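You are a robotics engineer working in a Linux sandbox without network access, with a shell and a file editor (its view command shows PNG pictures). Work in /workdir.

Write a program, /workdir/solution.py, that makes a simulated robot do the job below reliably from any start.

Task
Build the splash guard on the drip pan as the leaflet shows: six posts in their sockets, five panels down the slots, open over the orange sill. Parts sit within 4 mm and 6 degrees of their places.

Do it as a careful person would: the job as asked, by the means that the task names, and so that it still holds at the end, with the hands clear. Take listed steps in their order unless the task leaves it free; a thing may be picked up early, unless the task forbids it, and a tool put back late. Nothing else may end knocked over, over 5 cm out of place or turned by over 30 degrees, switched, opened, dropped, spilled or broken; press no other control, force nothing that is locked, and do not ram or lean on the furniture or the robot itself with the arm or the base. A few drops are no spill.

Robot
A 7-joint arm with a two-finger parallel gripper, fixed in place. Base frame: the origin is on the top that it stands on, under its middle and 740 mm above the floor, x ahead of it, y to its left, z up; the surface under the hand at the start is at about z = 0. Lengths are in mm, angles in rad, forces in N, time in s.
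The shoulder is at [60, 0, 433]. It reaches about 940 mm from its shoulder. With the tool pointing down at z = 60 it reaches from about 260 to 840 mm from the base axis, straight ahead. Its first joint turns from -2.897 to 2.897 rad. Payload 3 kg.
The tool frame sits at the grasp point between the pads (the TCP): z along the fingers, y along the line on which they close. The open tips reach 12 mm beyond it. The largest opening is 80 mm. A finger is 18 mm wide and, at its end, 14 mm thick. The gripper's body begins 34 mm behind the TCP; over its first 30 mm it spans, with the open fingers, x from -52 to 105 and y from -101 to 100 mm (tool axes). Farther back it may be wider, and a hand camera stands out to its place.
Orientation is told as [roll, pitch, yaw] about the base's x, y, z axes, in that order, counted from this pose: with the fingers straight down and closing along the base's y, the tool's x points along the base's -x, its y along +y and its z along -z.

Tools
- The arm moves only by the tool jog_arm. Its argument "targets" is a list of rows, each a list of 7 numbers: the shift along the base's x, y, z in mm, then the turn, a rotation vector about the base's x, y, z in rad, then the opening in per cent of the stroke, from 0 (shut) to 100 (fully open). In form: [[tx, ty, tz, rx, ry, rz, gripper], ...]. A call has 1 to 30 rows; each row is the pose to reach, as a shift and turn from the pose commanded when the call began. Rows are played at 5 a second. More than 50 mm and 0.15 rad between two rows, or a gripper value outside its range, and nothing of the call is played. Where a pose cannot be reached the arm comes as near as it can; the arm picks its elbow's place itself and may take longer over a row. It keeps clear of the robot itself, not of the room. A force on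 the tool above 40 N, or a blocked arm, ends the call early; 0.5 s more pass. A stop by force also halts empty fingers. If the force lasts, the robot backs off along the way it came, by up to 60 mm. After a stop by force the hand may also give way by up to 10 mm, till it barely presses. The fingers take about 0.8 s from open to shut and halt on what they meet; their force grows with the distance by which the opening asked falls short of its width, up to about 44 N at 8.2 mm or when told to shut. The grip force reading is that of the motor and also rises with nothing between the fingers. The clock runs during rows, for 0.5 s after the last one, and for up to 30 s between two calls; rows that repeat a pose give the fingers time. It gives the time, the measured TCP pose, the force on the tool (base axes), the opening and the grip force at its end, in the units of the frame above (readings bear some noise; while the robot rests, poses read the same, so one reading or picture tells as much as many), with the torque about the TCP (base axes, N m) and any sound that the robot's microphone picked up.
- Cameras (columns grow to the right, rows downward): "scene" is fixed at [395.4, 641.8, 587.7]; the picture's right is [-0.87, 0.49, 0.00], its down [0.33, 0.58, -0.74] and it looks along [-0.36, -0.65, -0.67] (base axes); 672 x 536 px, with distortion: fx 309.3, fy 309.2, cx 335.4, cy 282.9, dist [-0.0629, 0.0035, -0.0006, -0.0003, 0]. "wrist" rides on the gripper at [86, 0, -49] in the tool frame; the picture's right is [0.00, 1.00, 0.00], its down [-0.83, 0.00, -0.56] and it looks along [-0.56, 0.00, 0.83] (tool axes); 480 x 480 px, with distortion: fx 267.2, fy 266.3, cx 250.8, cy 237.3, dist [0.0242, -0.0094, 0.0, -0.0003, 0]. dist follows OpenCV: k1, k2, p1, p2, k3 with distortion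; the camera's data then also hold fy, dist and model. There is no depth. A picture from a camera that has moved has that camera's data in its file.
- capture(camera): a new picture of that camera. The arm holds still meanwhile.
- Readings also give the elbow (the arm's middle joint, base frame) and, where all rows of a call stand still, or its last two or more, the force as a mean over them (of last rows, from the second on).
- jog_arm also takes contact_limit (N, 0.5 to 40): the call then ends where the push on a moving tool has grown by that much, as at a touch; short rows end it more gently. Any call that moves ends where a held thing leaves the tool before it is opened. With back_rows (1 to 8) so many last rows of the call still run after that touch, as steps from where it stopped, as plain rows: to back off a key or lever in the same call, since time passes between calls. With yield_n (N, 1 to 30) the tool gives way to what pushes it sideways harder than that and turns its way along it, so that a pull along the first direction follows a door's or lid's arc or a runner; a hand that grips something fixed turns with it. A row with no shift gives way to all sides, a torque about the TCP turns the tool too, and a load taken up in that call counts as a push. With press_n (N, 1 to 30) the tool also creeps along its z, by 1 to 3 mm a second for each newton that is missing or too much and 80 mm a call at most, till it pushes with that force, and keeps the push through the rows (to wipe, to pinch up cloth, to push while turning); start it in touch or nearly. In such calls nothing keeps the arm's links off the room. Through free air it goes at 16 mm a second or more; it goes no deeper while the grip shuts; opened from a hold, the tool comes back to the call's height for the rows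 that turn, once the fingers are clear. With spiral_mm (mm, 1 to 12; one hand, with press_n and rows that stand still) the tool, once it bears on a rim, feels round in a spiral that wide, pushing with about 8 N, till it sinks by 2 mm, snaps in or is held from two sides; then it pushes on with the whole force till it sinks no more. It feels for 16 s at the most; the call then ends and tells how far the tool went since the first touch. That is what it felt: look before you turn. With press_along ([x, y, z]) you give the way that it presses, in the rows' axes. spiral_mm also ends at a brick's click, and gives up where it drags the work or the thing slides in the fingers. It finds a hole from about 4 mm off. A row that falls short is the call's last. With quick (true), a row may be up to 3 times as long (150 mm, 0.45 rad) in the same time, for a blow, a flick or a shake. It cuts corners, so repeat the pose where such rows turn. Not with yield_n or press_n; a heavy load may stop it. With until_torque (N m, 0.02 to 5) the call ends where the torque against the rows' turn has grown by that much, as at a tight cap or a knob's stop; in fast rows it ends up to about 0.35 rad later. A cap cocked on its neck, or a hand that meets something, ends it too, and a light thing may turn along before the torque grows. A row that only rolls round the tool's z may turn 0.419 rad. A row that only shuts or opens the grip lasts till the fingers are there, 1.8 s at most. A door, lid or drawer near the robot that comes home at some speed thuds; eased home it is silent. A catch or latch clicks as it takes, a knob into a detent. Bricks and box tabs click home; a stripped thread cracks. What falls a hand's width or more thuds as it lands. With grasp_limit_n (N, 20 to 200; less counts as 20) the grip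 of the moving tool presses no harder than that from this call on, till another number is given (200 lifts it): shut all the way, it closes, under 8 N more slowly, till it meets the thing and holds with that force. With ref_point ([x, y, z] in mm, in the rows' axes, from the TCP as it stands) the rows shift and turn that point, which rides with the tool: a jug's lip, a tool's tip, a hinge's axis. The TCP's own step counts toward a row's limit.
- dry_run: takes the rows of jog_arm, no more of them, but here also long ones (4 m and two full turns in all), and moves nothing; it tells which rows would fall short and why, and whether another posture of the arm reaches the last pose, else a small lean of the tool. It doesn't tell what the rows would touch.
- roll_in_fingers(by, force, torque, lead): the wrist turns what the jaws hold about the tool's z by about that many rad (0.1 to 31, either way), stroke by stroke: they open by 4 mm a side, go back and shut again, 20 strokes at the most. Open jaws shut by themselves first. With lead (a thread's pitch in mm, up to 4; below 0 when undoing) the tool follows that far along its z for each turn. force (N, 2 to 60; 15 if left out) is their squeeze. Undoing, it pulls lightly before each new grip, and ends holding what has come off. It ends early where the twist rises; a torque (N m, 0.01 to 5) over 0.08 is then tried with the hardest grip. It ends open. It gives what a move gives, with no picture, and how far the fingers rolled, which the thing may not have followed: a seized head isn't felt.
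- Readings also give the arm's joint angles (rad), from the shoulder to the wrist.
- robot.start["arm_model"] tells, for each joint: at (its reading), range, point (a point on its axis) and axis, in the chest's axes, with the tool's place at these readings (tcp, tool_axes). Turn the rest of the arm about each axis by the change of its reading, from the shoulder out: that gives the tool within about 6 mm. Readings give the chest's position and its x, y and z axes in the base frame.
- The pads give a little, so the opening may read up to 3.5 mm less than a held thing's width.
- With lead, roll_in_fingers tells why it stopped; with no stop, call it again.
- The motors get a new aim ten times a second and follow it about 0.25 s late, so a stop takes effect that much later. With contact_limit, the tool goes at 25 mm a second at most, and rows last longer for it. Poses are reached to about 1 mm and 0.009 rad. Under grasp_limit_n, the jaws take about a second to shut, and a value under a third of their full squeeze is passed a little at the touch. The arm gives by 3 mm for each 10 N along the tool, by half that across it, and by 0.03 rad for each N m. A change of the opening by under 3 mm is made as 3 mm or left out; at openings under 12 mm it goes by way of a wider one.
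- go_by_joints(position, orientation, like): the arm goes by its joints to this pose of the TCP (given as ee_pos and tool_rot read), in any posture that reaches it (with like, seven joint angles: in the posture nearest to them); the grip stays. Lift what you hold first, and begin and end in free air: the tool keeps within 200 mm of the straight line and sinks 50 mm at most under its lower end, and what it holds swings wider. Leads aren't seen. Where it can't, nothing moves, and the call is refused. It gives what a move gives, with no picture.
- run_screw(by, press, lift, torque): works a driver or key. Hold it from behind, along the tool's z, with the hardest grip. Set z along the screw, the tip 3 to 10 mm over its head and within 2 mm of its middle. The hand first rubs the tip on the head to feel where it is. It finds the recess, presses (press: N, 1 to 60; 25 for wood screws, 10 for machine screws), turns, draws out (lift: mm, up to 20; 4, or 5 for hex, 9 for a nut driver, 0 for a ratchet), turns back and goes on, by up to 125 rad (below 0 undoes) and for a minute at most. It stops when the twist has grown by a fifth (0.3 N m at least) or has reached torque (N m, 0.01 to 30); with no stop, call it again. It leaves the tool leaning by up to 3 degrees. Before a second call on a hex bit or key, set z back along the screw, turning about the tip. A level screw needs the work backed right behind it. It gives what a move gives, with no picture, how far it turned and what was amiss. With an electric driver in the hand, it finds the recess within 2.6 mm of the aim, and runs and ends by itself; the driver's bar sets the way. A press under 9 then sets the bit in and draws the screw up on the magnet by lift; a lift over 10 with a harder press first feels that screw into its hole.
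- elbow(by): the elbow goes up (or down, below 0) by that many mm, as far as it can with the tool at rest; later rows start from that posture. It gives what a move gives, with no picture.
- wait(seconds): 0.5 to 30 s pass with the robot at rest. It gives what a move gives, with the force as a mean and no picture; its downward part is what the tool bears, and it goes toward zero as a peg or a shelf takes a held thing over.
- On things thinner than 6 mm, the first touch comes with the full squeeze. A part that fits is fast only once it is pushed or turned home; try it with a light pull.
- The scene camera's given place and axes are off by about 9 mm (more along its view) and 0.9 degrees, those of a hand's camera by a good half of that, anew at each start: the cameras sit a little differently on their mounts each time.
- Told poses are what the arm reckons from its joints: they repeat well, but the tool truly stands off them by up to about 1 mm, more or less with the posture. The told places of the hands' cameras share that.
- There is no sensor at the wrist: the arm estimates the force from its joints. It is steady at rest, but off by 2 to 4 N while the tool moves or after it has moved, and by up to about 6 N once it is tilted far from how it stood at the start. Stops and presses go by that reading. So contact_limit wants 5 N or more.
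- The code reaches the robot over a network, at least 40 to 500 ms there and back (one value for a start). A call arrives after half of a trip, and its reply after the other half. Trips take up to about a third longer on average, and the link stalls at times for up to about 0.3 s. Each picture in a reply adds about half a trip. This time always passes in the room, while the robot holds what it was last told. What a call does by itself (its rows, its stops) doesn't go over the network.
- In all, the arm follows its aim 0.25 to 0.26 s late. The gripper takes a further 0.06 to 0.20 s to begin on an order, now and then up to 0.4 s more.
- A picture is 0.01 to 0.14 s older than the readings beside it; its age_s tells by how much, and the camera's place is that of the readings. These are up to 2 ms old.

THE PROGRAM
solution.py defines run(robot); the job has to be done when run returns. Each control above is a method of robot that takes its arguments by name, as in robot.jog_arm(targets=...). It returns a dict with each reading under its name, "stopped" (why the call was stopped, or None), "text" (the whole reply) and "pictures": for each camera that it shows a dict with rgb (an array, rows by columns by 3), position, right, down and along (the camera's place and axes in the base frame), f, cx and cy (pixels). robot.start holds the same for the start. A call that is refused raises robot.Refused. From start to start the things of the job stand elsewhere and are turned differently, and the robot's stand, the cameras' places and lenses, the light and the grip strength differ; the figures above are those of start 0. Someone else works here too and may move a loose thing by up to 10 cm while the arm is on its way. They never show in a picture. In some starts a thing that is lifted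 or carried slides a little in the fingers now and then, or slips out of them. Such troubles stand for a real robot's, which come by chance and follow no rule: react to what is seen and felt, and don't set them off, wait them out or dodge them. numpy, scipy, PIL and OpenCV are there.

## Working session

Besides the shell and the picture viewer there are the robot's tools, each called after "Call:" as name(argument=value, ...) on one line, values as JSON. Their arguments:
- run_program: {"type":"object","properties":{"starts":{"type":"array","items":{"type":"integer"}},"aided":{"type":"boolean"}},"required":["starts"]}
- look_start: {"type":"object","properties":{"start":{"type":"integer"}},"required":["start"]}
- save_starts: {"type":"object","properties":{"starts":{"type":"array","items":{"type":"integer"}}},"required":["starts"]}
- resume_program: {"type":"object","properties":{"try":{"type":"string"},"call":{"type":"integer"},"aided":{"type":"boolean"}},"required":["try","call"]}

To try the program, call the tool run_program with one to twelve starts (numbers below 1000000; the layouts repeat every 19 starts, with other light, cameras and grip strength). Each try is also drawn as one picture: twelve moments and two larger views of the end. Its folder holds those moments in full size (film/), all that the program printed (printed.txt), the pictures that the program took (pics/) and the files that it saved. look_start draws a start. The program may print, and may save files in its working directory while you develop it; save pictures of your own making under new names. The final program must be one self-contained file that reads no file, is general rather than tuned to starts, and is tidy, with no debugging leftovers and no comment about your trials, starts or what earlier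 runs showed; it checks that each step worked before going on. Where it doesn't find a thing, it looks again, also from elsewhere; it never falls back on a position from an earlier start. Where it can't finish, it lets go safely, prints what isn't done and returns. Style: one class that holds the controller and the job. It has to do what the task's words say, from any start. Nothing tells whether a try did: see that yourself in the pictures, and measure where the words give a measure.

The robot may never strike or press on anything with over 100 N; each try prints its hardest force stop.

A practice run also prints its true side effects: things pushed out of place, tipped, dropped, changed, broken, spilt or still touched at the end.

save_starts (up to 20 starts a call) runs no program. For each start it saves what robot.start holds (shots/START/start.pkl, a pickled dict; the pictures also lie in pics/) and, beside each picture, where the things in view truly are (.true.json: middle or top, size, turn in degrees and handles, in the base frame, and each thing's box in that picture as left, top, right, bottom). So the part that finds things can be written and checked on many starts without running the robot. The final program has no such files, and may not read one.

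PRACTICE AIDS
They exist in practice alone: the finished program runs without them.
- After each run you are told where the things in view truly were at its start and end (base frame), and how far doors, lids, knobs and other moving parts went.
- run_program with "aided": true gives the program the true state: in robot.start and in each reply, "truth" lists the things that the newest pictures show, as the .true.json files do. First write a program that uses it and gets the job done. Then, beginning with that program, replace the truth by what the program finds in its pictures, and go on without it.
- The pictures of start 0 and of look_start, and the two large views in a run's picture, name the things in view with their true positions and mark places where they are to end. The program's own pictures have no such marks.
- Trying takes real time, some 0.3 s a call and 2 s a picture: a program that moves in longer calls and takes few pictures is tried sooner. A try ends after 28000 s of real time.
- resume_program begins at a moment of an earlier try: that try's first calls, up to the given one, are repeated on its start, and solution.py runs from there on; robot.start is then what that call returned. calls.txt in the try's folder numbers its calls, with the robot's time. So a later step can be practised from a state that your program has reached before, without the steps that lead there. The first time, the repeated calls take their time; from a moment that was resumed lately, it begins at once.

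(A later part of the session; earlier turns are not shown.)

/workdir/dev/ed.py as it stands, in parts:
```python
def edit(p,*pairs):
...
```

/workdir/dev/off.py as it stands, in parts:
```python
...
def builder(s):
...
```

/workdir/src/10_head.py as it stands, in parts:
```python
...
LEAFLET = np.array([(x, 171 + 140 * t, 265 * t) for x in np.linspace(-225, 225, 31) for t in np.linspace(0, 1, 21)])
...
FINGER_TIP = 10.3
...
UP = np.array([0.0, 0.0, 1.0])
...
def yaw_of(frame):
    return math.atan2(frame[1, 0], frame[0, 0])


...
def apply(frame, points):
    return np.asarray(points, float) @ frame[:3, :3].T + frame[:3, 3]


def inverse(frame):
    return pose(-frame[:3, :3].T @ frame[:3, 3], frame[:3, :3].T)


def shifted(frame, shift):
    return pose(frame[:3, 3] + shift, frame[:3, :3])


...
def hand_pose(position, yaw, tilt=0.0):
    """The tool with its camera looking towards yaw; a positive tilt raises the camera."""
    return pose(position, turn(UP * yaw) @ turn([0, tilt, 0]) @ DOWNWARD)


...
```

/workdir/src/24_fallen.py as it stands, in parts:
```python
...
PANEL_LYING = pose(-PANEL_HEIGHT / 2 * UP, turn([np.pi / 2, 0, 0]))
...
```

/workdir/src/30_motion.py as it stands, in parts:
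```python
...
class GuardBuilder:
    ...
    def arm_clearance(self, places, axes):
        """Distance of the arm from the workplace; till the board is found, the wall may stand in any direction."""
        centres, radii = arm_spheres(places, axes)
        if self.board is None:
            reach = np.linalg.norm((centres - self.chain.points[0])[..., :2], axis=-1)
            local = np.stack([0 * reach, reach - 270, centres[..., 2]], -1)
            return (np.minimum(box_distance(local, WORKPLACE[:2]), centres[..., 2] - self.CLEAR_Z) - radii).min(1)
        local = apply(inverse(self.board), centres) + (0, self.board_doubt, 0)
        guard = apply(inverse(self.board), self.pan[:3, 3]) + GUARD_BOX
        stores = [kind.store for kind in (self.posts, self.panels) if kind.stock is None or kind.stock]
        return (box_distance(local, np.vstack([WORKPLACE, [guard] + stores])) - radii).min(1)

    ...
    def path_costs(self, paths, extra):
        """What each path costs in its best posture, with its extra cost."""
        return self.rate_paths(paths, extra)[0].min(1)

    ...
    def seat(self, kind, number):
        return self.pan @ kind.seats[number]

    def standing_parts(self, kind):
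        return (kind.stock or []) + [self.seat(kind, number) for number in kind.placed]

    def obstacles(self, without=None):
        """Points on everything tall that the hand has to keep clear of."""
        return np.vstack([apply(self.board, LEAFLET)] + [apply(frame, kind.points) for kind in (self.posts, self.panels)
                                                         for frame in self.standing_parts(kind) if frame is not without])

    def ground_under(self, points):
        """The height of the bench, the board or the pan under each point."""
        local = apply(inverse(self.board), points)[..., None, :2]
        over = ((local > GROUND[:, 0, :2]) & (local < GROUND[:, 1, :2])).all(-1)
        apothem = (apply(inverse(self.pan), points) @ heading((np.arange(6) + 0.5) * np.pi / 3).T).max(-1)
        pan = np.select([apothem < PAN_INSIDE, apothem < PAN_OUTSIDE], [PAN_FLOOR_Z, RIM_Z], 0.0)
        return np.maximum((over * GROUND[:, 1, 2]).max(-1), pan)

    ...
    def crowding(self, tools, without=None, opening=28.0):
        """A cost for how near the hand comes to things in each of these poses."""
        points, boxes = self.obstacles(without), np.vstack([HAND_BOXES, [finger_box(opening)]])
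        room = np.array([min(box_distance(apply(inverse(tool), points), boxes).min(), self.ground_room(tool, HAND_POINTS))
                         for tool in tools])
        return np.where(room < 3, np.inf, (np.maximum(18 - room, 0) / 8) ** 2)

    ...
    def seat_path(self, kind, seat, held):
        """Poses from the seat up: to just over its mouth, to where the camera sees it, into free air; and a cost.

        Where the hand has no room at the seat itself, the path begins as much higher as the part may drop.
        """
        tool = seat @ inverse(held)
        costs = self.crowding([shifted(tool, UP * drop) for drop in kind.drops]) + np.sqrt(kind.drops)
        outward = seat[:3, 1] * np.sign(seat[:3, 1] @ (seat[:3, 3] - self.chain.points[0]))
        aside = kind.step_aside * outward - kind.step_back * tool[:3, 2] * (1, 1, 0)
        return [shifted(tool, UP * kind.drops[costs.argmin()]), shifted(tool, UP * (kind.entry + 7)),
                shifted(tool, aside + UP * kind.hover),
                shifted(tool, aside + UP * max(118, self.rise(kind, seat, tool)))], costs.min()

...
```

```bash
cd /workdir && cat src/44_recovery.py src/24_fallen.py src/23_held.py; cat dev/mk.py dev/off.py dev/br.sh
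```

```text
    # ------------------------------------------------------------ recovering a part that has fallen

    def find_fallen(self, kind):
        """The lying frame of a part that is neither in the stock nor in a seat."""
        taken = np.array([(frame @ kind.lying)[:3, 3] for frame in self.standing_parts(kind)] + [-1000 * UP])

        def is_free(frames):
            places = frames[:, :3, 3]
            local = apply(inverse(self.board), places)
            lowest = places[:, 2] - np.abs(frames[:, 2, :3]) @ kind.extent - kind.thickness / 2
            return ((np.linalg.norm((places[:, None] - taken) * (1, 1, 0.4), axis=2).min(1) > 26) & (lowest > -6)
                    & (box_distance(local, WORKPLACE[3:4] + [(0, 20, 0), (0, 0, 200)]) > 0))

        store = apply(self.board, np.mean(kind.store, 0))
        around = [apply(self.board, (x, y, 0)) for y in (-150, 120) for x in (-480, -180, 180, 480)]
        for place in [store if self.lost_at is None else self.lost_at, store, self.pan[:3, 3]] + around:
            views = list(self.views_of(np.r_[place[:2], 20], 300, 130))
            lying, mark = search_fallen(views, kind, place, 220, is_free) if len(views) > 1 else (None, 0.0)
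            if mark > 0.4:
                close = list(self.views_of(lying[:3, 3], 210, 110))
                lying, mark = search_fallen(close + views[:3 - len(close)], kind, lying[:3, 3], 50, is_free)
                if mark > 0.6:
                    return lying
        raise Setback(f"a {kind.name} is not to be found")

    def room_round(self, points):
        """How far the points keep from everything tall, as seen from above."""
        return np.linalg.norm((points[:, None] - self.obstacles())[..., :2], axis=2).min()

    def spare_spots(self, half_x, half_y):
        """Frames on the board beside the holder, turned every way, that have so much level and free ground round them."""
        spots = [self.board @ upright((x, y, BOARD_Z), yaw) for x, y in SPARE_SPOTS for yaw in np.arange(12) * np.pi / 6]
        areas = [plan_grid(spot, half_x, half_y, 10).reshape(-1, 3) for spot in spots]
        return [spot for spot, area in zip(spots, areas) if (self.ground_under(area) == BOARD_Z).all() and self.room_round(area) > 25]

    def stand_up(self, lying):
        """Stands a lying post on its foot beside the holder. If it lies aslant or ill for that, it is laid there first."""
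        kind, opening = self.posts, 36.0
        ground = self.ground_under(apply(lying, [(-30, 0, 0), (45, 0, 0)]))
        is_flat = abs(lying[2, 0]) < 0.07 and ground[0] == ground[1] and abs(lying[2, 3] - POST_RADIUS - ground[0]) < 5
        if is_flat:
            lying = upright(np.r_[lying[:2, 3], ground[0] + POST_RADIUS], yaw_of(lying))
        part = lying @ inverse(POST_LYING)
        styles = list(product((37, 20, 0, -20), [(np.pi, -0.31), (np.pi, -0.14), (0, 0.66), (np.pi, 0), (0, 0), (0, 0.35),
                                                 (0, -0.31), (np.pi, 0.35), (np.pi, 0.55)]))
        grasps = [POST_LYING @ hand_pose((offset, 0, 3 + 5 * abs(tilt)), yaw, tilt) for offset, (yaw, tilt) in styles]
        paths = [self.lift_path(kind, part, grasp) for grasp in grasps]
        costs = self.crowding([path[0] for path in paths], opening=opening) + [abs(offset - 20) / 40 for offset, _ in styles]
        costs[[self.ground_room(path[0], finger_ends(opening)) < 0 for path in paths]] = np.inf
        standing = [spot @ pose(2 * POST_HALF * UP) for spot in self.spare_spots(20, 20)]
        onward = np.full(len(grasps), np.inf)
        for k in np.flatnonzero(np.isfinite(self.path_costs(paths, costs))):
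            if is_flat and standing and grasps[k][2, 2] < 0.01 and np.isfinite(onward).sum() < 3:
                ends = [self.lift_path(kind, frame, grasps[k]) for frame in standing]
                onward[k] = self.path_costs(ends, self.crowding([end[0] for end in ends])).min()
        self.misses.append(lying[:3, 3])
        choice = self.travel_to_best(paths, costs + np.minimum(onward, 100))
        self.opening = opening
        self.glide(paths[choice][1])
        self.lower(paths[choice][0][2, 3])
        self.grip(kind, part)
        self.glide(paths[choice][1], paths[choice][-1])
        self.set_down(standing if np.isfinite(onward[choice]) else
                      [spot @ pose(POST_RADIUS * UP) @ inverse(POST_LYING) for spot in self.spare_spots(60, 25)])
        kind.stock = None

    def pinch_plans(self, lying):
        """Ways to pinch a lying panel: for each its poses, as a function of roll, push and depth, a path and a cost."""
        part, plans = lying @ inverse(PANEL_LYING), []
        for half, offset, yaw, tilt in product(HALVES, (0, 22, -22), (0, np.pi), (0, 0.2, -0.2)):
            edge = lying @ half @ pose((offset, -PANEL_HEIGHT / 2, PANEL_THICK / 2))
            hand = hand_pose((0, STROKE / 2, FINGER_END * math.cos(tilt) - 9 * abs(tilt)), yaw, tilt)

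            def poses(roll, push, depth, edge=edge, hand=hand):
                return shifted(edge @ pose(-depth * UP, turn([roll, 0, 0])) @ hand, push * edge[:3, 1] * (1, 1, 0))

            start, end = poses(PINCH_ROLL, -6, 1), poses(0, 16, 3)
            room = min(self.ground_room(tool, finger_ends(STROKE)) for tool in (start, end))
            cost = self.crowding([start, end], opening=STROKE).max() + abs(offset) / 15 + 10 * abs(tilt) + max(3 - room, 0) / 2
            path = self.lift_path(self.panels, part, inverse(part) @ start)
            plans.append((poses, [end] + path, cost if room > -2 else np.inf))
        ways, paths, costs = zip(*plans)
        return ways, paths, np.array(costs)

    def can_pinch(self, lying):
        return self.misses_at(lying) < 2 and self.path_costs(*self.pinch_plans(lying)[1:]).min() < 25

    def better_place(self, lying):
        """The shortest shift that slides a lying panel to where it rests flat and can be pinched."""
        face = plan_grid(pose(), 60, 40, 10).reshape(-1, 3)
        points, ways = apply(lying, face), heading(yaw_of(self.board) + np.arange(16) * np.pi / 8)
        room = min(self.room_round(points[::2]) - 1, 15)
        for distance, way in product((30, 60, 90, 130, 180), ways):
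            trail = np.vstack([points + share * distance * way for share in np.linspace(0.2, 1, 9)])
            if (self.ground_under(trail) > np.maximum(trail[:, 2] + 2, np.tile(self.ground_under(points), 9))).any():
                continue
            ground = self.ground_under(points + distance * way)
            borne = face[ground == ground.max()]
            flat = upright(np.r_[(lying[:3, 3] + distance * way)[:2], ground.max() + PANEL_THICK / 2], yaw_of(lying))
            if (borne @ ways.T).max(0).min() > 12 and self.room_round(trail[::2]) > room and self.can_pinch(flat):
                return distance * way
        raise OutOfReach("the fallen panel cannot be taken")

    def drag(self, lying, shift):
        """Slides a lying panel along under the shut fingertips."""
        part = lying @ inverse(PANEL_LYING)
        styles = list(product((0.0, 0.35, 0.7), np.arange(12) * np.pi / 6))
        tools = [hand_pose(lying[:3, 3] + UP * (FINGER_END + 2), yaw, tilt) for tilt, yaw in styles]
        paths = [[shifted(tool, shift)] + self.lift_path(self.panels, part, inverse(part) @ tool) for tool in tools]
        costs = [self.crowding(path[:2], opening=0).max() + 6 * tilt for path, (tilt, _) in zip(paths, styles)]
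        path = paths[self.travel_to_best(paths, costs)]
        self.opening = 0.0
        self.glide(path[2])
        self.lower(path[1][2, 3] - 12, 6)
        self.jog(shifted(self.aim, shift), step=8, press_n=6, press_along=[0, 0, -1])
        self.lost_at = self.tool[:3, 3]
        self.glide(shifted(self.aim, 30 * UP), shifted(path[-1], shift))

    def pinch(self, lying):
        """Takes a lying panel by its long edges: one finger pushes it on till the other drops past its far edge."""
        ways, paths, costs = self.pinch_plans(lying)
        choice = self.travel_to_best(paths, costs)
        poses = ways[choice]
        self.misses.append(lying[:3, 3])
        self.opening = STROKE
        self.glide(shifted(poses(PINCH_ROLL, -6, 0), 14 * UP))
        self.jog(poses(PINCH_ROLL, -6, 5), step=2, contact_limit=6)
        depth = (poses(PINCH_ROLL, -6, 0) - self.tool)[:3, 3] @ lying[:3, 2]
        if depth < -2:
            raise Setback("the finger does not get beside the panel")
        levelling = [poses(PINCH_ROLL * (1 - share), 5 + 4 * share, depth + 1.7 * share) for share in np.linspace(0, 1, 8)]
        self.jog(poses(PINCH_ROLL, -6, depth), *levelling, step=3)
        self.jog(poses(0, 16, depth + 3.2), step=1)
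        self.grip(self.pinched, lying @ inverse(PANEL_LYING), poses(0, 0, max(depth + 1.7, PANEL_THICK)))
        self.glide(shifted(self.aim, 30 * UP), paths[choice][-1])
        self.sight_held(self.look())

    def reseat(self, lying):
        """Brings a lying panel into a seat at which the hand has room to lie level, emptying that seat first if need be."""
        kind, costs = self.pinched, []
        held = inverse(PANEL_LYING @ hand_pose((0, 0, FINGER_TIP), 0.0))
        for number in range(len(kind.seats)):
            plans = [self.seat_path(kind, self.seat(kind, number) @ turned, held) for turned in kind.turns]
            costs.append(self.path_costs(*map(np.array, zip(*plans))).min() + 12 * (number in kind.placed))
        if not np.isfinite(min(costs)):
            raise OutOfReach("no seat leaves room for a level hand")
        number = int(np.argmin(costs))
        if number in kind.placed:
            free, part = self.next_seat()[1], self.seat(kind, number)
            kind.placed.remove(number)
            self.panels.stock = [part]
            self.fetch(self.panels, part, self.seat(kind, free), POST_BODY + 5)
            self.install(free)
        for view in self.views_of_seat(self.seat(kind, number)):
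            self.track_pan(view, self.seat(kind, number))
            break
        self.pinch(lying)
        self.install(number)

    def recover(self, kind):
        """Finds a part that has fallen and takes the next step towards its seat."""
        kind.stock = []
        lying = self.find_fallen(kind)
        self.lost_at = lying[:3, 3]
        if kind is self.posts:
            self.stand_up(lying)
        elif lying[2, 2] < 0.75:
            part = max((lying @ half @ inverse(PANEL_LYING) for half in HALVES), key=lambda frame: frame[2, 3])
            kind.stock = [part]
            self.fetch(kind, part, self.seat(*self.next_seat()))
        elif self.can_pinch(lying):
            self.reseat(lying)
        else:
            self.drag(lying, self.better_place(lying))

# ---------------------------------------------------------------- a part that has fallen
# Its lying frame is in its middle: x along it (a post's from foot to top), y across it, z up.
# POST_LYING and PANEL_LYING place that frame in the part's own.
# Its rim is a list of sides; on a round part, a sample's z tells how far a slanting view moves it along x.

POST_HALF = (POST_BODY + POST_FOOT) / 2
POST_LYING = pose(-POST_HALF * UP, turn([0, -np.pi / 2, 0]))
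PANEL_LYING = pose(-PANEL_HEIGHT / 2 * UP, turn([np.pi / 2, 0, 0]))
POST_RIM = [segment((-30, POST_RADIUS, 0), (48, POST_RADIUS, 0), (0, 1, 0), 6),
            segment((-30, -POST_RADIUS, 0), (48, -POST_RADIUS, 0), (0, -1, 0), 6),
            segment((POST_HALF, -5, 11), (POST_HALF, 5, 11), (1, 0, 0), 2),
            np.concatenate([segment((-50, 7, -4), (-41, 7, -8), (0, 1, 0), 2),
                            segment((-50, -7, -4), (-41, -7, -8), (0, -1, 0), 2),
                            segment((-POST_HALF, -2, -4), (-POST_HALF, 2, -4), (-1, 0, 0), 1)])]
PANEL_RIM = [moved(half, side) for half in HALVES for side in (
    segment((-EDGE_HALF, PANEL_HEIGHT / 2, 0), (EDGE_HALF, PANEL_HEIGHT / 2, 0), (0, 1, 0), 6),
    segment((PANEL_LENGTH / 2, -36, 0), (PANEL_LENGTH / 2, 36, 0), (1, 0, 0), 4))]


def rim_marks(view, kind, image, trials, reach):
    """For each trial frame: how clearly, up to 1, the view shows the part there."""
    along, across, slant = trials[:, :3, 0], trials[:, :3, 1], 0.0
    if kind.is_round:
        sight = trials[:, :3, 3] - view.frame[:3, 3]
        across = np.cross(along, sight)
        length = np.linalg.norm(across, axis=1, keepdims=True) + 1e-9
        across, slant = across / length, np.abs((along * sight).sum(1, keepdims=True)) / length
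    rim, axes = np.concatenate(kind.rim), np.stack([along, across, slant * along], 1)
    inner, outer = (project(view, trials[:, None, :3, 3] + (rim[:, 0] + way * reach * rim[:, 2]) @ axes) for way in (-1, 1))
    steps = np.tanh((sample(image, inner) - sample(image, outer)) / kind.rim_contrast) * in_picture(view, outer)
    counts = np.array([len(side) for side in kind.rim])
    sides = np.add.reduceat(steps, np.cumsum(counts) - counts, axis=1) / counts
    return 0.75 * sides.mean(1) + 0.25 * sides.min(1)


def resting_frames(kind, centre, half, count, random):
    """A spread of the ways in which a part may have come to rest: flat, aslant, leaning or on edge."""
    roll, pitch = np.where(random.random((2, count)) < [[0.6], [0.15]], random.uniform(-1.75, 1.75, (2, count)),
                           0.3 * random.normal(size=(2, count)) * random.random((2, count)))
    frames = np.tile(np.eye(4), (count, 1, 1))
    frames[:, :3, :3] = Rotation.from_euler("xyz", np.c_[roll, pitch, random.uniform(-np.pi, np.pi, count)]).as_matrix()
    frames[:, :2, 3] = centre[:2] + random.uniform(-half, half, (count, 2))
    frames[:, 2, 3] = np.abs(frames[:, 2, :3]) @ kind.extent + kind.thickness / 2 + random.triangular(0, 8, 36, count)
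    return frames


def search_fallen(views, kind, centre, half, is_free):
    """The frame of a part that two of the views show near the centre, where is_free allows, and its mark."""
    images = [cv2.GaussianBlur(getattr(view, kind.channel), (0, 0), 1.0) for view in views]

    def marks(trials, reach):
        each = np.sort([np.concatenate([rim_marks(view, kind, image, trials[k:k + 20000], reach)
                                        for k in range(0, len(trials), 20000)]) for view, image in zip(views, images)], 0)
        return 0.5 * each[-2] + 0.5 * np.maximum(each[-3:], 0).mean(0)

    random, count = np.random.default_rng(len(views)), 20000
    trials = resting_frames(kind, centre, half, 60000 + int(6 * half ** 2), random)
    for reach, keep in ((11.0, 2000), (9.0, 800), (7.0, 300), (5.0, 120), (3.5, 50), (2.5, 20), (1.5, 10), (1.0, 1)):
        trials = trials[is_free(trials)]
        if not len(trials):
            return None, 0.0
        kept = trials[np.argsort(-marks(trials, reach))[:keep]]
        kept = np.concatenate([kept, kept @ HALVES[1]])
        scatter = reach * random.normal(size=(count, 6)) * random.uniform(0.05, 1, (count, 1))
        trials = kept[random.integers(len(kept), size=count)]
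        trials[:, :3, :3] = trials[:, :3, :3] @ turn(scatter[:, 3:] * (0.025, 0.018, 0.015))
        trials[:, :3, 3] += 0.8 * scatter[:, :3]
        trials = np.concatenate([kept, trials])
    along, normal = kept[0, :3, 0], UP if kind.is_round else kept[0, :3, 2] * np.sign(kept[0, 2, 2])
    across = np.cross(normal, along) / np.linalg.norm(np.cross(normal, along))
    return pose(kept[0, :3, 3], np.c_[along, across, np.cross(along, across)]), marks(kept[:1], 3.0)[0]


# ---------------------------------------------------------------- a part in the fingers
# A silhouette is a list of features that count equally; a feature is a list of edges that all have to show.

def post_silhouette(eye):
    """A post as seen from above and aside: its flanks, the near rim of its shoulder and its top."""
    facing = math.atan2(eye[1], eye[0])
    grazing = math.acos(min(POST_RADIUS / np.hypot(*eye[:2]), 1.0))
    flanks = [segment(POST_RADIUS * heading(angle) - 28 * UP, POST_RADIUS * heading(angle) - (POST_BODY - 2) * UP,
                      heading(angle), 14) for angle in (facing - grazing, facing + grazing)]
    angles = facing + np.linspace(-1.15, 1.15, 25)
    shoulder = arc(POST_RADIUS, angles[np.abs((angles + np.pi / 3) % (2 * np.pi / 3) - np.pi / 3) > 0.36], -POST_BODY)
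    return [[np.concatenate(flanks)], [shoulder], [POST_TOP[::2]]]


def panel_silhouette(eye):
    """The strip that a panel's narrow faces show to an eye in its plane: its long sides, its ends and its bends."""
    half = np.array([(PANEL_LENGTH / 2, 0, PANEL_CHAMFER - PANEL_HEIGHT), (PANEL_LENGTH / 2, 0, -PANEL_CHAMFER), (EDGE_HALF, 0, 0)])
    corners = np.vstack([half * (-1, 1, 1), half[::-1]])
    bearings = np.arctan2(corners[:, 0] - eye[0], eye[2] - corners[:, 2])
    corners = corners[bearings.argmin():bearings.argmax() + 1]
    rim = np.concatenate([np.linspace(a, b, 50) for a, b in zip(corners, corners[1:])])
    bearings = np.arctan2(rim[:, 0] - eye[0], eye[2] - rim[:, 2])
    side = np.array([0.0, 1.0, 0.0])

    def flanks(first, last, count):
        wanted = np.linspace(first, last, count)
        points = np.stack([np.interp(wanted, bearings, coordinate) for coordinate in rim.T], 1)
        tangents = np.c_[np.cos(wanted), 0 * wanted, np.sin(wanted)]
        return [outline(points + way * side * PANEL_THICK / 2, tangents, way * side) for way in (-1, 1)]

    def across(corner):
        return segment(corner - 0.8 * side, corner + 0.8 * side, (1, 0, 0), 3)

    first, last = bearings[[0, -1]]
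    bends = [across(corner) for corner in corners[1:-1] if np.linalg.norm(corner - eye) < 110]
    return [flanks(first + 0.05, last - 0.05, 24), flanks(first + 0.012, first + 0.04, 4) + [across(corners[0])],
            flanks(last - 0.04, last - 0.012, 4) + [across(corners[-1])]] + ([[np.concatenate(bends)]] if bends else [])


def face_silhouette(_):
    """A panel as seen from one of its faces."""
    return [[moved(PANEL_LYING, np.concatenate(PANEL_RIM[::2]))], [moved(PANEL_LYING, PANEL_RIM[1])], [moved(PANEL_LYING, PANEL_RIM[3])]]


def fit_held(view, kind, held):
    """A part's frame in the tool's after it may have slid between the pads, and how clearly (0 to 1) it shows there."""
    image = np.log(cv2.GaussianBlur(view.rgb, (0, 0), 0.8) + 15)
    features = [[moved(held, edge) for edge in feature]
                for feature in kind.silhouette(apply(inverse(view.tool @ held), view.frame[:3, 3]))]
    features = features[:1] + [feature for feature in features[1:]
                               if in_picture(view, project(view, apply(view.tool, feature[-1][:, 0])), 6).any()]
    edges = [edge for feature in features for edge in feature]
    edge, counts = np.concatenate(edges), np.array([len(edge) for edge in edges])
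    spread = np.array(kind.slack)

    def marks(slides, reach):
        spins, shifts = view.tool[:3, :3] @ turn(slides[:, 3:]), apply(view.tool, slides[:, :3])
        on, along = (project(view, points @ spins.transpose(0, 2, 1) + shifts[:, None])
                     for points in (edge[:, 0], edge[:, 0] + 0.1 * edge[:, 1]))
        across = reach * (along - on)[..., ::-1] * (1, -1) / (np.linalg.norm(along - on, axis=2, keepdims=True) + 1e-9)
        steps = np.linalg.norm(sample(image, on - across) - sample(image, on + across), axis=2)
        means = np.add.reduceat(steps / (steps + kind.contrast), np.cumsum(counts) - counts, axis=1) / counts
        return np.minimum.reduceat(means, np.cumsum([0] + [len(feature) for feature in features[:-1]]), axis=1).mean(1)

    random, kept = np.random.default_rng(0), np.zeros((1, 6))
    for width, count, reach in ((1.0, 16000, 3.0), (0.25, 6000, 2.5), (0.1, 3000, 2.0), (0.04, 1500, 1.5), (0.02, 1000, 1.5)):
        scatter = width * spread * random.normal(size=(count, 6)) * random.uniform(0.1, 1.3, (count, 1))
        trials = np.vstack([kept, kept[random.integers(len(kept), size=count)] + scatter])
        kept = trials[np.argsort(0.05 * np.linalg.norm(trials / spread, axis=1) - marks(trials, reach))[:50]]
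    tool, _ = fit_edges(view, view.rgb, edge, nudged(view.tool, kept[0]), (0.7, 0.5, 0.7, 0.01, 0.007, 0.004), (1.5,), 1.2)
    return inverse(view.tool) @ tool @ held, marks(kept[:1], 1.5)[0]


"""python3 dev/mk.py [RUN START CALL] [drops=[('panel',n_placed,height,dx,dy),..]] [stop=N installs] [extra=file] -> dev solution.py"""
import sys,re
exec(open('/workdir/dev/ld.py').read())
a=[x for x in sys.argv[1:] if '=' not in x]; o=dict(x.split('=',1) for x in sys.argv[1:] if '=' in x)
src=''.join(open(f).read() for f in sorted(glob.glob('/workdir/src/*.py')))
t=f"\n\nDROPS={o.get('drops','[]')}\nSTOP={o.get('stop',99)}\n"
if a:
    run,st,call=map(int,a); L=load(run,st); T={}
    for _,_,r in L[:call+1]:
        for x in r.get('truth') or []: T[x['name']]=x
    B,P=T['splash guard kit board'],T['hexagonal drip pan']; pl={'post':[],'panel':[]}
    for l in open(rundir(run,st)+'/printed.txt'):
        m=re.match(r'install@(\d+) == (\w+) (\d)',l)
        if m and int(m[1])<=call: pl[m[2]].append(int(m[3]))
    t+=f"RESUME=({(*B['centre'][:2],B['yaw'])},{(*P['centre'][:2],P['yaw'])},{mount_of(run,st).tolist()},{pl['post']},{pl['panel']})\n"
else: t+="RESUME=None\n"
print(t.strip())
open('/workdir/solution.py','w').write(src+t+open('/workdir/dev/xbase.py').read()+open('/workdir/dev/inject.py').read()+(open(o['extra']).read() if 'extra' in o else '')+open('/workdir/dev/footer.py').read())
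import ast; ast.parse(open('/workdir/solution.py').read())
"""offline planner harness"""
import pickle,sys,glob,json,os
os.environ['OMP_NUM_THREADS']='1'; os.environ['OPENBLAS_NUM_THREADS']='1'
exec(''.join(open(f).read() for f in sorted(glob.glob('/workdir/src/[1234]*.py'))))
np.set_printoptions(suppress=True,precision=2,linewidth=200)
def truth(s):
    T={}
    cur=None
    for l in open('/workdir/truth.txt'):
        if l.startswith('=='): cur=int(l.split()[1]); continue
        if cur!=s: continue
        name=l[:l.index('[')].strip(); p=eval(l[l.index('['):l.index(']')+1]); yaw=float(l.split(']')[-1].split()[0])
        T.setdefault(name,[]).append((np.array(p),np.radians(yaw)))
    return T
def builder(s):
    st=pickle.load(open(f'/workdir/shots/{s}/start.pkl','rb'))
    b=GuardBuilder(Record(start=st)); T=truth(s)
    p,y=T.get('rd kit board',[(np.array([433,-315,0.]),np.pi) if s==4 else (np.array([529,83,0.]),np.radians(-135))])[0]; b.board=upright(p*(1,1,0),y)
    b.board_doubt=0.
    p,yp=T['nal drip pan'][0]; b.pan=upright(np.r_[p[:2],34],yp+np.radians(300))
    posts=[b.board@upright((x,yy,111),np.radians(25*(3*j+i))) for j,yy in enumerate((-50,40)) for i,x in enumerate((-370,-305,-240))]
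    panels=[b.board@pose((300,yy,88)) for yy in range(-100,93,48)]
    return b,posts,panels
# brief of a run: only the unusual lines
for d in "$@"; do echo "=== $d"; grep -v -e '^  #' -e '^\s*$' runs/$d/printed.txt | python3 -c "
import sys,re
for l in sys.stdin:
    l=l.rstrip()
    if l.startswith('fit_held'):
        v=[float(x) for x in re.findall(r'-?\d+\.\d+',l)]
        if max(map(abs,v[:6]))<2.5 and v[6]>0.42: continue
    if l.startswith('sight_corners') and 'none' not in l and max(abs(float(x)) for x in re.findall(r'-?\d+\.\d+',l))<4: continue
    if l.startswith('locate_') and 'NONE' not in l and max(abs(float(x)) for x in re.findall(r'-?\d+\.\d+',l))<2.5: continue
    if l.startswith('insert') and 'proud' in l and abs(float(l.split()[-1]))<2.5: continue
    if l.startswith('install'): print(l.split('@')[1].split()[0]+l.split()[2][1],end=' '); continue
    if l.startswith(('mount','cpu','find_pan','inspect')): continue
    if l.startswith('survey'): print(l.split()[0],l.count('[')-1,end='; '); continue
    print(l[:130])
"; done
```

```bash
cd /workdir && cat > dev/t_reseat.py <<'EOF'
exec(open('/workdir/dev/off.py').read())
lay=[int(x) for x in sys.argv[1:]] or range(19)
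for s in lay:
    b,posts,panels=builder(s)
    b.posts.placed.update(range(6)); b.posts.stock=[]; b.panels.stock=[]
    kind=b.pinched
    out=[]
    for number in range(5):
        b.panels.placed.clear(); b.panels.placed.update(set(range(5))-{number})
        held = inverse(PANEL_LYING @ hand_pose((0, 0, FINGER_TIP), 0.0))
        plans=[b.seat_path(kind,b.seat(kind,number)@t,held) for t in kind.turns]
        paths,ex=map(np.array,zip(*plans))
        c=b.path_costs(paths,ex); c0=b.path_costs(paths,0*np.ones(4))
        out.append(f"{number}:"+"/".join(f"{e:.0f},{x:.0f}" for e,x in zip(ex,c0)))
    print(s,np.round(b.pan[:2,3]),round(np.degrees(yaw_of(b.board))),round(np.degrees(yaw_of(b.pan))),'  '.join(out),flush=True)
EOF
time python3 dev/t_reseat.py
```

```text
0 [ 407. -234.] 180 -72 0:10,inf/inf,inf/inf,inf/10,inf  1:7,5/inf,inf/inf,inf/7,5  2:7,4/inf,inf/inf,inf/7,4  3:7,inf/inf,inf/inf,inf/7,inf  4:9,2/inf,inf/inf,inf/9,9
1 [ 335. -214.] 180 -80 0:inf,inf/inf,inf/inf,inf/inf,inf  1:7,4/inf,inf/inf,inf/7,4  2:7,4/inf,inf/inf,inf/7,4  3:7,inf/inf,inf/inf,inf/7,inf  4:7,3/inf,inf/inf,inf/7,3
2 [361. -56.] -135 -119 0:inf,inf/inf,inf/inf,inf/inf,inf  1:inf,inf/inf,inf/inf,inf/inf,inf  2:8,2/inf,inf/inf,inf/8,2  3:7,3/inf,inf/inf,inf/7,3  4:7,inf/inf,inf/inf,inf/7,inf
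3 [ 450. -283.] 180 -171 0:inf,inf/inf,inf/inf,inf/inf,inf  1:inf,inf/inf,inf/inf,inf/inf,inf  2:8,inf/inf,inf/inf,inf/8,inf  3:7,4/inf,inf/inf,inf/7,4  4:7,4/inf,inf/inf,inf/7,4
4 [ 405. -215.] 180 -67 0:7,inf/inf,inf/inf,inf/7,inf  1:7,4/inf,inf/inf,inf/7,4  2:7,4/inf,inf/inf,inf/7,4  3:7,inf/inf,inf/inf,inf/7,inf  4:9,2/inf,inf/inf,inf/9,inf
5 [ 335. -185.] 180 37 0:7,4/inf,inf/inf,inf/7,4  1:7,inf/inf,inf/inf,inf/7,inf  2:7,5/inf,inf/inf,inf/7,5  3:inf,inf/inf,inf/inf,inf/inf,inf  4:inf,inf/inf,inf/inf,inf/inf,inf
6 [444.  59.] -135 -14 0:7,inf/inf,inf/inf,inf/7,inf  1:7,4/inf,inf/inf,inf/7,3  2:7,4/inf,inf/inf,inf/7,4  3:7,inf/inf,inf/inf,inf/7,inf  4:9,3/inf,inf/inf,inf/9,11
7 [ 401. -185.] 180 -62 0:7,inf/inf,inf/inf,inf/7,inf  1:7,5/inf,inf/inf,inf/7,5  2:7,4/inf,inf/inf,inf/7,4  3:7,inf/inf,inf/inf,inf/7,inf  4:9,2/inf,inf/inf,inf/9,10
8 [476. 152.] -135 -124 0:7,inf/inf,inf/inf,inf/7,inf  1:inf,inf/inf,inf/inf,inf/inf,inf  2:8,inf/inf,inf/inf,inf/8,inf  3:7,5/inf,inf/inf,inf/7,5  4:7,4/inf,inf/inf,inf/7,4
9 [484. 162.] -135 146 0:7,6/inf,inf/inf,inf/7,6  1:7,4/inf,inf/inf,inf/7,4  2:inf,inf/inf,inf/inf,inf/inf,inf  3:inf,inf/inf,inf/inf,inf/inf,inf  4:7,inf/inf,inf/inf,inf/7,inf
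10 [ 355. -239.] 180 -155 0:inf,inf/inf,inf/inf,inf/inf,inf  1:inf,inf/inf,inf/inf,inf/inf,inf  2:8,4/inf,inf/inf,inf/8,4  3:7,4/inf,inf/inf,inf/7,4  4:7,inf/inf,inf/inf,inf/7,inf
11 [529.  83.] -135 165 0:7,inf/inf,inf/inf,inf/7,8  1:7,6/inf,inf/inf,inf/8,inf  2:inf,inf/inf,inf/inf,inf/inf,inf  3:8,inf/inf,inf/inf,inf/7,inf  4:7,5/inf,inf/inf,inf/7,5
12 [494.  64.] -135 -27 0:inf,inf/inf,inf/inf,inf/inf,inf  1:7,6/inf,inf/inf,inf/7,5  2:7,4/inf,inf/inf,inf/7,4  3:7,inf/inf,inf/inf,inf/7,inf  4:9,2/inf,inf/inf,inf/9,12
13 [497. 153.] -135 -8 0:8,inf/inf,inf/inf,inf/8,inf  1:7,6/inf,inf/inf,inf/7,5  2:7,4/inf,inf/inf,inf/7,4  3:7,inf/inf,inf/inf,inf/7,inf  4:7,inf/inf,inf/inf,inf/7,inf
14 [384.  73.] -135 -114 0:inf,inf/inf,inf/inf,inf/inf,inf  1:inf,inf/inf,inf/inf,inf/inf,inf  2:8,3/inf,inf/inf,inf/8,3  3:7,4/inf,inf/inf,inf/7,4  4:7,6/inf,inf/inf,inf/7,6
15 [487. 165.] -135 63 0:7,5/inf,inf/inf,inf/7,5  1:7,4/inf,inf/inf,inf/7,4  2:7,8/inf,inf/inf,inf/7,8  3:inf,inf/inf,inf/inf,inf/inf,inf  4:inf,inf/inf,inf/inf,inf/inf,inf
16 [ 433. -197.] 180 27 0:7,4/inf,inf/inf,inf/7,4  1:7,4/inf,inf/inf,inf/7,5  2:7,inf/inf,inf/inf,inf/7,inf  3:inf,inf/inf,inf/inf,inf/inf,inf  4:inf,inf/inf,inf/inf,inf/inf,inf
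17 [479. 174.] -135 -127 0:7,inf/inf,inf/inf,inf/7,inf  1:inf,inf/inf,inf/inf,inf/inf,inf  2:8,inf/inf,inf/inf,inf/8,inf  3:7,7/inf,inf/inf,inf/7,6  4:7,4/inf,inf/inf,inf/7,4
18 [ 451. -285.] -180 50 0:7,4/inf,inf/inf,inf/7,4  1:7,inf/inf,inf/inf,inf/7,inf  2:7,4/inf,inf/inf,inf/7,inf  3:inf,inf/inf,inf/inf,inf/inf,inf  4:8,inf/inf,inf/inf,inf/8,inf
real	0m17.991s
user	0m17.750s
sys	0m0.188s
```

```bash
cd /workdir && cat dev/xbase.py dev/inject.py dev/footer.py; grep -v '^  #' runs/033_start21/printed.txt | head -40 | cut -c1-200
```

```text
np.set_printoptions(suppress=True, precision=2, linewidth=200)
def restore(robot,board,pan,mount,posts,panels):
    st=robot.start
    if 'ee_pos' not in st:
        st=dict(robot.wait(seconds=0.5)); st['pictures']=robot.start['pictures']; st['arm_model']=robot.start.get('arm_model'); robot.start=st
    b=GuardBuilder(robot)
    b.board=upright((*board[:2],0),np.radians(board[2])); b.board_doubt=0; b.pan=upright((*pan[:2],32),np.radians(pan[2]+300))
    b.posts.placed.update(posts); b.panels.placed.update(panels); b.mount_error=np.array(mount,float); b.calibrated=True
    return b
def say(b,tag,name='panel',pic=False):
    r=b.robot.capture(camera='wrist'); T=[x for x in r.get('truth',[]) if name in x['name']]
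    x=min(T,key=lambda x:np.linalg.norm(np.array(x['centre'])-b.tool[:3,3])) if T else {}
    print(tag,b.tool[:3,3].round(1),'w',b.width,'F',b.force,(b.stopped or '')[:40],'|',x.get('centre'),x.get('yaw'),x.get('tilt'),x.get('foot_top_z'))
def about(frame,point,vector):
    R=turn(vector); return pose(point+R@(frame[:3,3]-point),R@frame[:3,:3])
class _Done(BaseException): pass
def _inject():
    G=GuardBuilder; glide,install=G.glide,G.install; n=[0]
    def g(s,*t,**o):
        import sys
        if s.held and len(t)==2 and sys._getframe(1).f_code.co_name=='fetch':
            for d in DROPS:
                if d[0]==s.held.kind.name and d[1]==len(s.held.kind.placed):
                    DROPS.remove(d); f=min(1,d[2]/100); top=pose(t[0][:3,3]*(1-f)+t[1][:3,3]*f,t[1][:3,:3])
                    end=shifted(top,s.board[:3,:3]@(d[3],d[4],0))
                    s.jog(t[0],top); rows=s.as_rows(s.rows_to([end],15)+[end]*4)
                    for r in rows[-6:]: r[6]=min(100,(s.held.kind.thickness+6)/.8)
                    s.note(s.robot.jog_arm(targets=rows)); s.aim=s.tool; s.jog(shifted(s.aim,UP*max(0,215-s.aim[2,3]))); s.set_opening(0); raise Setback('DEV DROP')
        return glide(s,*t,**o)
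    def i(s,number):
        r=install(s,number); n[0]+=1
        if n[0]>=STOP: raise _Done
        return r
    G.glide,G.install=g,i
def run(robot):
    _inject()
    try:
        if not RESUME: return GuardBuilder(robot).build()
        b=restore(robot,*RESUME); b.opening=0 if b.width<2 else b.opening
        if 'experiment' in globals(): return experiment(b)
        b.regain_footing(); b.build()
    except _Done: print('STOPPED')


import pickle as _pk, time as _tm, traceback as _tb
class _Spy:
    def __init__(s, robot):
        s._r = robot; s.start = robot.start; s.Refused = robot.Refused; s._log = [('start', {}, dict(robot.start))]; s._n = 0; s._notes = []
    def __getattr__(s, name):
        def f(**kw):
            try: r = getattr(s._r, name)(**kw)
            except s.Refused as e:
                print(f'  #REFUSED {name} {np.round(kw.get("like",[]),2)} {e}'); raise
            s._n += 1; s._log.append((name, kw, dict(r)))
            if 'ee_pos' in r:
                x = ''
                if name == 'go_by_joints': x = f" dq={np.abs(np.array(kw['like'])-r['joint angles']).max():.2f}"
                odd = [l for l in r['text'].split('\n') if any(w in l for w in ('leant', 'sound', 'heard', 'short', 'slid', 'left'))]
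                print(f"  #{s._n} {name[:3]} t={r['time']} p={r['ee_pos']} F={r['wrist_force']} w={r['gripper_width']} q={np.round(r['joint angles'],2).tolist()}{x} {(r['stopped'] or '')[:60]}")
                if odd: print('ODD', s._n, odd)
            else:
                print(f"  #{s._n} {name} {r['text'] if name!='capture' else kw}")
                if r.get('would fall short'): print('DRY', s._n, r['text'][:150])
            return r
        return f
def _trace(spy):
    G = GuardBuilder
    def wrap(owner, name, say):
        get, put = (globals().get, globals().__setitem__) if owner is None else (lambda n: getattr(owner, n, None), lambda n, v: setattr(owner, n, v))
        old = get(name)
        if old is None: return
        def new(*a, **k):
            before = {x: getattr(a[0], x) for x in ('pan', 'board')} if owner else None
            r = old(*a, **k)
            try:
                t = say(r, before, *a, **k)
                if t: print(f'{name}@{spy._n}', t)
            except Exception: print(_tb.format_exc())
            return r
        put(name, new)
    r1 = lambda x: np.round(np.asarray(x, float), 1).tolist()
    def rel(a, b):
        d = inverse(a) @ b; return f'{r1(d[:3,3])} {r1(np.degrees(turn_vector(d[:3,:3])))}'
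    def held(r, _, view, kind, h):
        spy._notes.append(('held', spy._n, h, r[0])); low = np.array([0, 0, -90.])
        return f'top {r1(r[0][:3,3]-h[:3,3])} low {r1(apply(r[0],low)-apply(h,low))} share {r[1]:.2f} tilt {np.degrees(np.arctan2(h[0,2],-h[2,2])):.0f} x {h[0,3]:.0f}'
    def loc(r, _, view, frame, half):
        if __import__('sys')._getframe(2).f_code.co_name in ('fetch', 'install'): return 'NONE' if r is None else rel(frame, r)
    wrap(None, 'fit_held', held)
    wrap(None, 'locate_post', loc); wrap(None, 'locate_panel', loc)
    wrap(G, 'calibrate', lambda r, b, s: print('mount', s.mount_error.round(4).tolist(), s.pan[:3,3].round(2), np.degrees(yaw_of(s.pan))))
    wrap(G, 'sight_corners', lambda r, b, s, *a: ' '.join(f'{k}:{r1((p-apply(s.pan,SOCKET_PLACES[k]))[:2])}' for k, p in r.items()) or 'none')
    wrap(G, 'find_pan', lambda r, b, s, *a: rel(b['pan'], s.pan))
    for n in ('survey_holder', 'survey_rack'): wrap(G, n, lambda r, b, s, *a: str([r1((inverse(s.board) @ f)[:2,3]) for f in r]))
    wrap(G, 'lower', lambda r, b, s, *a: f'press {r-OVERSHOOT:.1f}' if a[1:]==(14,) else ''); wrap(G, 'insert', lambda r, b, s, *a: 'OUT' if r is None else f'proud {r:.1f}'); wrap(G, 'put_back', lambda *a: 'done'); wrap(G, 'inspect', lambda r, b, s: f'{s.posts.placed} {s.panels.placed}')
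    def done(r, b, s, number):
        return f'== {"panel" if s.panels.placed else "post"} {number}'
    def truth(name):
        T = [x for _, _, r in spy._log[-12:] for x in r.get('truth') or [] if name in x['name'] and 3 < x['tilt'] < 177]
        return T and (T[-1]['centre'], T[-1]['tilt'], T[-1]['yaw'])
    wrap(None, 'search_fallen', lambda r, b, views, kind, *a: f"n={len(views)} {r[0] is not None and (r1(r[0][:3,3]), r1(np.degrees(Rotation.from_matrix(r[0][:3,:3]).as_euler('xyz'))))} mark {r[1]:.2f} truth {truth(kind.name)}")
    for n in ('pinch', 'stand_up', 'drag', 'set_down'): wrap(G, n, lambda r, b, s, *a: f'w={s.width}')
    wrap(G, 'install', done)
_run = run
def run(robot):
    np.set_printoptions(suppress=True, precision=3, linewidth=200)
    spy = _Spy(robot); _trace(spy); t = _tm.process_time()
    try: _run(spy)
    except Exception: print(_tb.format_exc())
    finally: _pk.dump(spy._log, open('log.pkl', 'wb')); _pk.dump(spy._notes, open('notes.pkl', 'wb'))
    print('cpu', round(_tm.process_time() - t)); print(' ' * 3000)
find_pan@5 [-1.3, 0.7, 0.0] [0.0, 0.0, -0.5]
inspect@5 {0, 1, 2, 3, 4, 5} {0, 1, 2, 3}
survey_rack@9 []
search_fallen@15 n=3 ([129.4, -268.6, 30.3], [6.7, 13.8, 64.9]) mark 1.00 truth ([129.0, -269.0, 28.0], 85, -115.0)
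search_fallen@30 n=3 ([128.6, -268.8, 29.9], [-4.5, -14.4, -115.3]) mark 1.00 truth ([129.0, -269.0, 28.0], 85, -115.0)
Setback: no seat leaves room for a level hand.
find_pan@34 [-0.9, 0.1, 0.0] [0.0, 0.0, 0.0]
inspect@34 {0, 1, 2, 3, 4, 5} {0, 1, 2, 3}
survey_rack@38 []
search_fallen@46 n=3 ([128.8, -269.4, 30.2], [-4.2, -13.1, -115.2]) mark 1.00 truth ([129.0, -269.0, 28.0], 85, -115.0)
search_fallen@67 n=3 ([128.5, -268.4, 30.0], [4.1, 14.4, 64.6]) mark 1.00 truth ([129.0, -269.0, 28.0], 85, -115.0)
Setback: no seat leaves room for a level hand.
find_pan@70 [0.7, -0.2, 0.0] [0.0, 0.0, 0.1]
inspect@70 {0, 1, 2, 3, 4, 5} {0, 1, 2, 3}
survey_rack@74 []
search_fallen@84 n=3 ([129.3, -269.6, 30.7], [-6.2, -13.3, -115.4]) mark 1.00 truth ([129.0, -269.0, 28.0], 85, -115.0)
search_fallen@102 n=3 ([128.6, -268.7, 30.3], [4.6, 14.2, 64.7]) mark 1.00 truth ([129.0, -269.0, 28.0], 85, -115.0)
Setback: no seat leaves room for a level hand.
find_pan@106 [-0.9, 0.1, 0.0] [0.0, 0.0, -0.1]
inspect@106 {0, 1, 2, 3, 4, 5} {0, 1, 2, 3}
survey_rack@110 []
search_fallen@119 n=3 ([128.9, -269.5, 30.5], [4.7, 13.1, 64.9]) mark 1.00 truth ([129.0, -269.0, 28.0], 85, -115.0)
search_fallen@140 n=3 ([128.9, -268.7, 30.0], [-4.4, -14.2, -115.4]) mark 1.00 truth ([129.0, -269.0, 28.0], 85, -115.0)
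Setback: no seat leaves room for a level hand.
find_pan@143 [0.8, 0.2, 0.0] [0.0, 0.0, -0.0]
inspect@143 {0, 1, 2, 3, 4, 5} {0, 1, 2, 3}
survey_rack@147 []
search_fallen@156 n=3 ([129.2, -268.9, 29.0], [3.9, 13.1, 64.9]) mark 1.00 truth ([129.0, -269.0, 28.0], 85, -115.0)
search_fallen@177 n=3 ([128.7, -268.6, 30.1], [-4.8, -14.2, -115.2]) mark 1.00 truth ([129.0, -269.0, 28.0], 85, -115.0)
Setback: no seat leaves room for a level hand.
find_pan@180 [-0.5, -0.6, 0.0] [0.0, 0.0, -0.0]
inspect@180 {0, 1, 2, 3, 4, 5} {0, 1, 2, 3}
survey_rack@184 []
search_fallen@193 n=3 ([129.1, -269.1, 29.5], [4.3, 13.6, 65.0]) mark 1.00 truth ([129.0, -269.0, 28.0], 85, -115.0)
search_fallen@214 n=3 ([128.6, -268.6, 29.8], [4.6, 14.2, 64.9]) mark 1.00 truth ([129.0, -269.0, 28.0], 85, -115.0)
Setback: no seat leaves room for a level hand.
find_pan@217 [0.3, 0.5, 0.0] [0.0, 0.0, -0.1]
inspect@217 {0, 1, 2, 3, 4, 5} {0, 1, 2, 3}
survey_rack@221 []
search_fallen@230 n=3 ([129.1, -269.2, 29.4], [-4.4, -13.3, -115.0]) mark 1.00 truth ([129.0, -269.0, 28.0], 85, -115.0)
```

```bash
cd /workdir && sed 's/b.posts.stock=\[\]; //' dev/t_reseat.py > /tmp/t2.py && python3 /tmp/t2.py 2 14; cat dev/ed.py
python3 - <<'EOF'
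exec(open('/workdir/dev/ed.py').read())
edit('/workdir/src/30_motion.py',
("stores = [kind.store for kind in (self.posts, self.panels) if kind.stock is None or kind.stock]",
 "stores = [kind.store for kind in (self.posts, self.panels) if kind.stock != [] and len(kind.placed) < len(kind.seats)]"))
EOF
python3 /tmp/t2.py 2 14
```

```text
2 [361. -56.] -135 -119 0:inf,inf/inf,inf/inf,inf/inf,inf  1:inf,inf/inf,inf/inf,inf/inf,inf  2:8,inf/inf,inf/inf,inf/8,inf  3:7,3/inf,inf/inf,inf/7,3  4:7,inf/inf,inf/inf,inf/7,inf
14 [384.  73.] -135 -114 0:inf,inf/inf,inf/inf,inf/inf,inf  1:inf,inf/inf,inf/inf,inf/inf,inf  2:8,inf/inf,inf/inf,inf/8,inf  3:7,4/inf,inf/inf,inf/7,4  4:7,6/inf,inf/inf,inf/7,6
def edit(p,*pairs):
    s=open(p).read()
    for a,b in pairs:
        if isinstance(a,tuple):
            i=s.index(a[0]); j=s.index(a[1],i) if a[1] else len(s); s=s[:i]+b+s[j:]
        else:
            assert a in s,(p,a); s=s.replace(a,b)
    open(p,'w').write(s)
2 [361. -56.] -135 -119 0:inf,inf/inf,inf/inf,inf/inf,inf  1:inf,inf/inf,inf/inf,inf/inf,inf  2:8,2/inf,inf/inf,inf/8,2  3:7,3/inf,inf/inf,inf/7,3  4:7,inf/inf,inf/inf,inf/7,inf
14 [384.  73.] -135 -114 0:inf,inf/inf,inf/inf,inf/inf,inf  1:inf,inf/inf,inf/inf,inf/inf,inf  2:8,3/inf,inf/inf,inf/8,3  3:7,4/inf,inf/inf,inf/7,4  4:7,6/inf,inf/inf,inf/7,6
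```

```bash
cd /workdir && python3 - <<'EOF'
exec(open('/workdir/dev/ed.py').read())
edit('/workdir/src/30_motion.py',
(('    def obstacles(self','    def ground_under'),
'''    def obstacles(self, without=None):
        """Points on everything tall that the hand has to keep clear of, but for the part that stands at without."""
        parts = [apply(frame, kind.points) for kind in (self.posts, self.panels) for frame in self.standing_parts(kind)
                 if without is None or np.linalg.norm((frame - without)[:2, 3]) > 10]
        return np.vstack([apply(self.board, LEAFLET)] + parts)

'''),
("costs = self.crowding([shifted(tool, UP * drop) for drop in kind.drops]) +","costs = self.crowding([shifted(tool, UP * drop) for drop in kind.drops], seat) +"))
EOF
python3 dev/mk.py 19 21 248
```

```text
DROPS=[]
STOP=99
RESUME=((388.0, -58.0, -135.0),(362.0, -56.0, -59.0),[-3.0356, -6.0278, -1.5967, -0.0059, 0.003, 0.0053],[1, 2, 0, 3, 5, 4],[1, 0, 2, 3])
```

Call:
resume_program(try="019_start21", call=248, aided=true)

```text
start 21: the program ran to its end; ended at 1137 s after 432 calls; force stops 0; side effects: none; picture: runs/034_start21/film.png
truly, at the start (base frame, mm): hexagonal drip pan middle [361.0, -56.0, 27.0], turned -59.0 degrees; slotted corner post middle [614.0, 239.0, 60.0], turned -135.0 degrees; slotted corner post middle [568.0, 193.0, 60.0], turned -110.0 degrees; slotted corner post middle [522.0, 147.0, 60.0], turned -85.0 degrees; slotted corner post middle [677.0, 175.0, 60.0], turned -60.0 degrees; slotted corner post middle [631.0, 129.0, 60.0], turned -35.0 degrees; slotted corner post middle [585.0, 83.0, 60.0], turned -10.0 degrees; guard panel middle [105.0, -199.0, 48.0], turned -135.0 degrees; guard panel middle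 [139.0, -233.0, 48.0], turned -135.0 degrees; guard panel middle [173.0, -267.0, 48.0], turned -135.0 degrees; guard panel middle [206.0, -301.0, 48.0], turned -135.0 degrees; guard panel middle [240.0, -335.0, 48.0], turned -135.0 degrees; splash guard leaflet middle [577.0, -247.0, 133.0], turned -135.0 degrees; splash guard kit board middle [387.0, -58.0, 14.0], turned -135.0 degrees
truly, at the end (base frame, mm): hexagonal drip pan middle [363.0, -56.0, 27.0], turned -59.0 degrees; slotted corner post middle [228.0, -58.0, 66.0], turned -179.0 degrees; slotted corner post middle [297.0, -174.0, 66.0], turned -119.0 degrees; slotted corner post middle [432.0, -172.0, 66.0], turned -179.0 degrees; slotted corner post middle [293.0, 60.0, 66.0], turned -119.0 degrees; slotted corner post middle [429.0, 62.0, 66.0], turned -59.0 degrees; slotted corner post middle [498.0, -54.0, 66.0], turned 1.0 degrees; guard panel middle [384.0, -86.0, 25.0], turned -169.0 degrees; guard panel middle [362.0, 61.0, 72.0], turned -179.0 degrees; guard panel middle [464.0, 3.0, 72.0], turned -59.0 degrees; guard panel middle [365.0, -173.0, 72.0], turned -180.0 degrees; guard panel middle [464.0, -114.0, 72.0], turned -119.0 degrees; splash guard kit board middle [388.0, -58.0, 14.0], turned -135.0 degrees; splash guard leaflet middle [577.0, -247.0, 133.0], turned -135.0 degrees
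```

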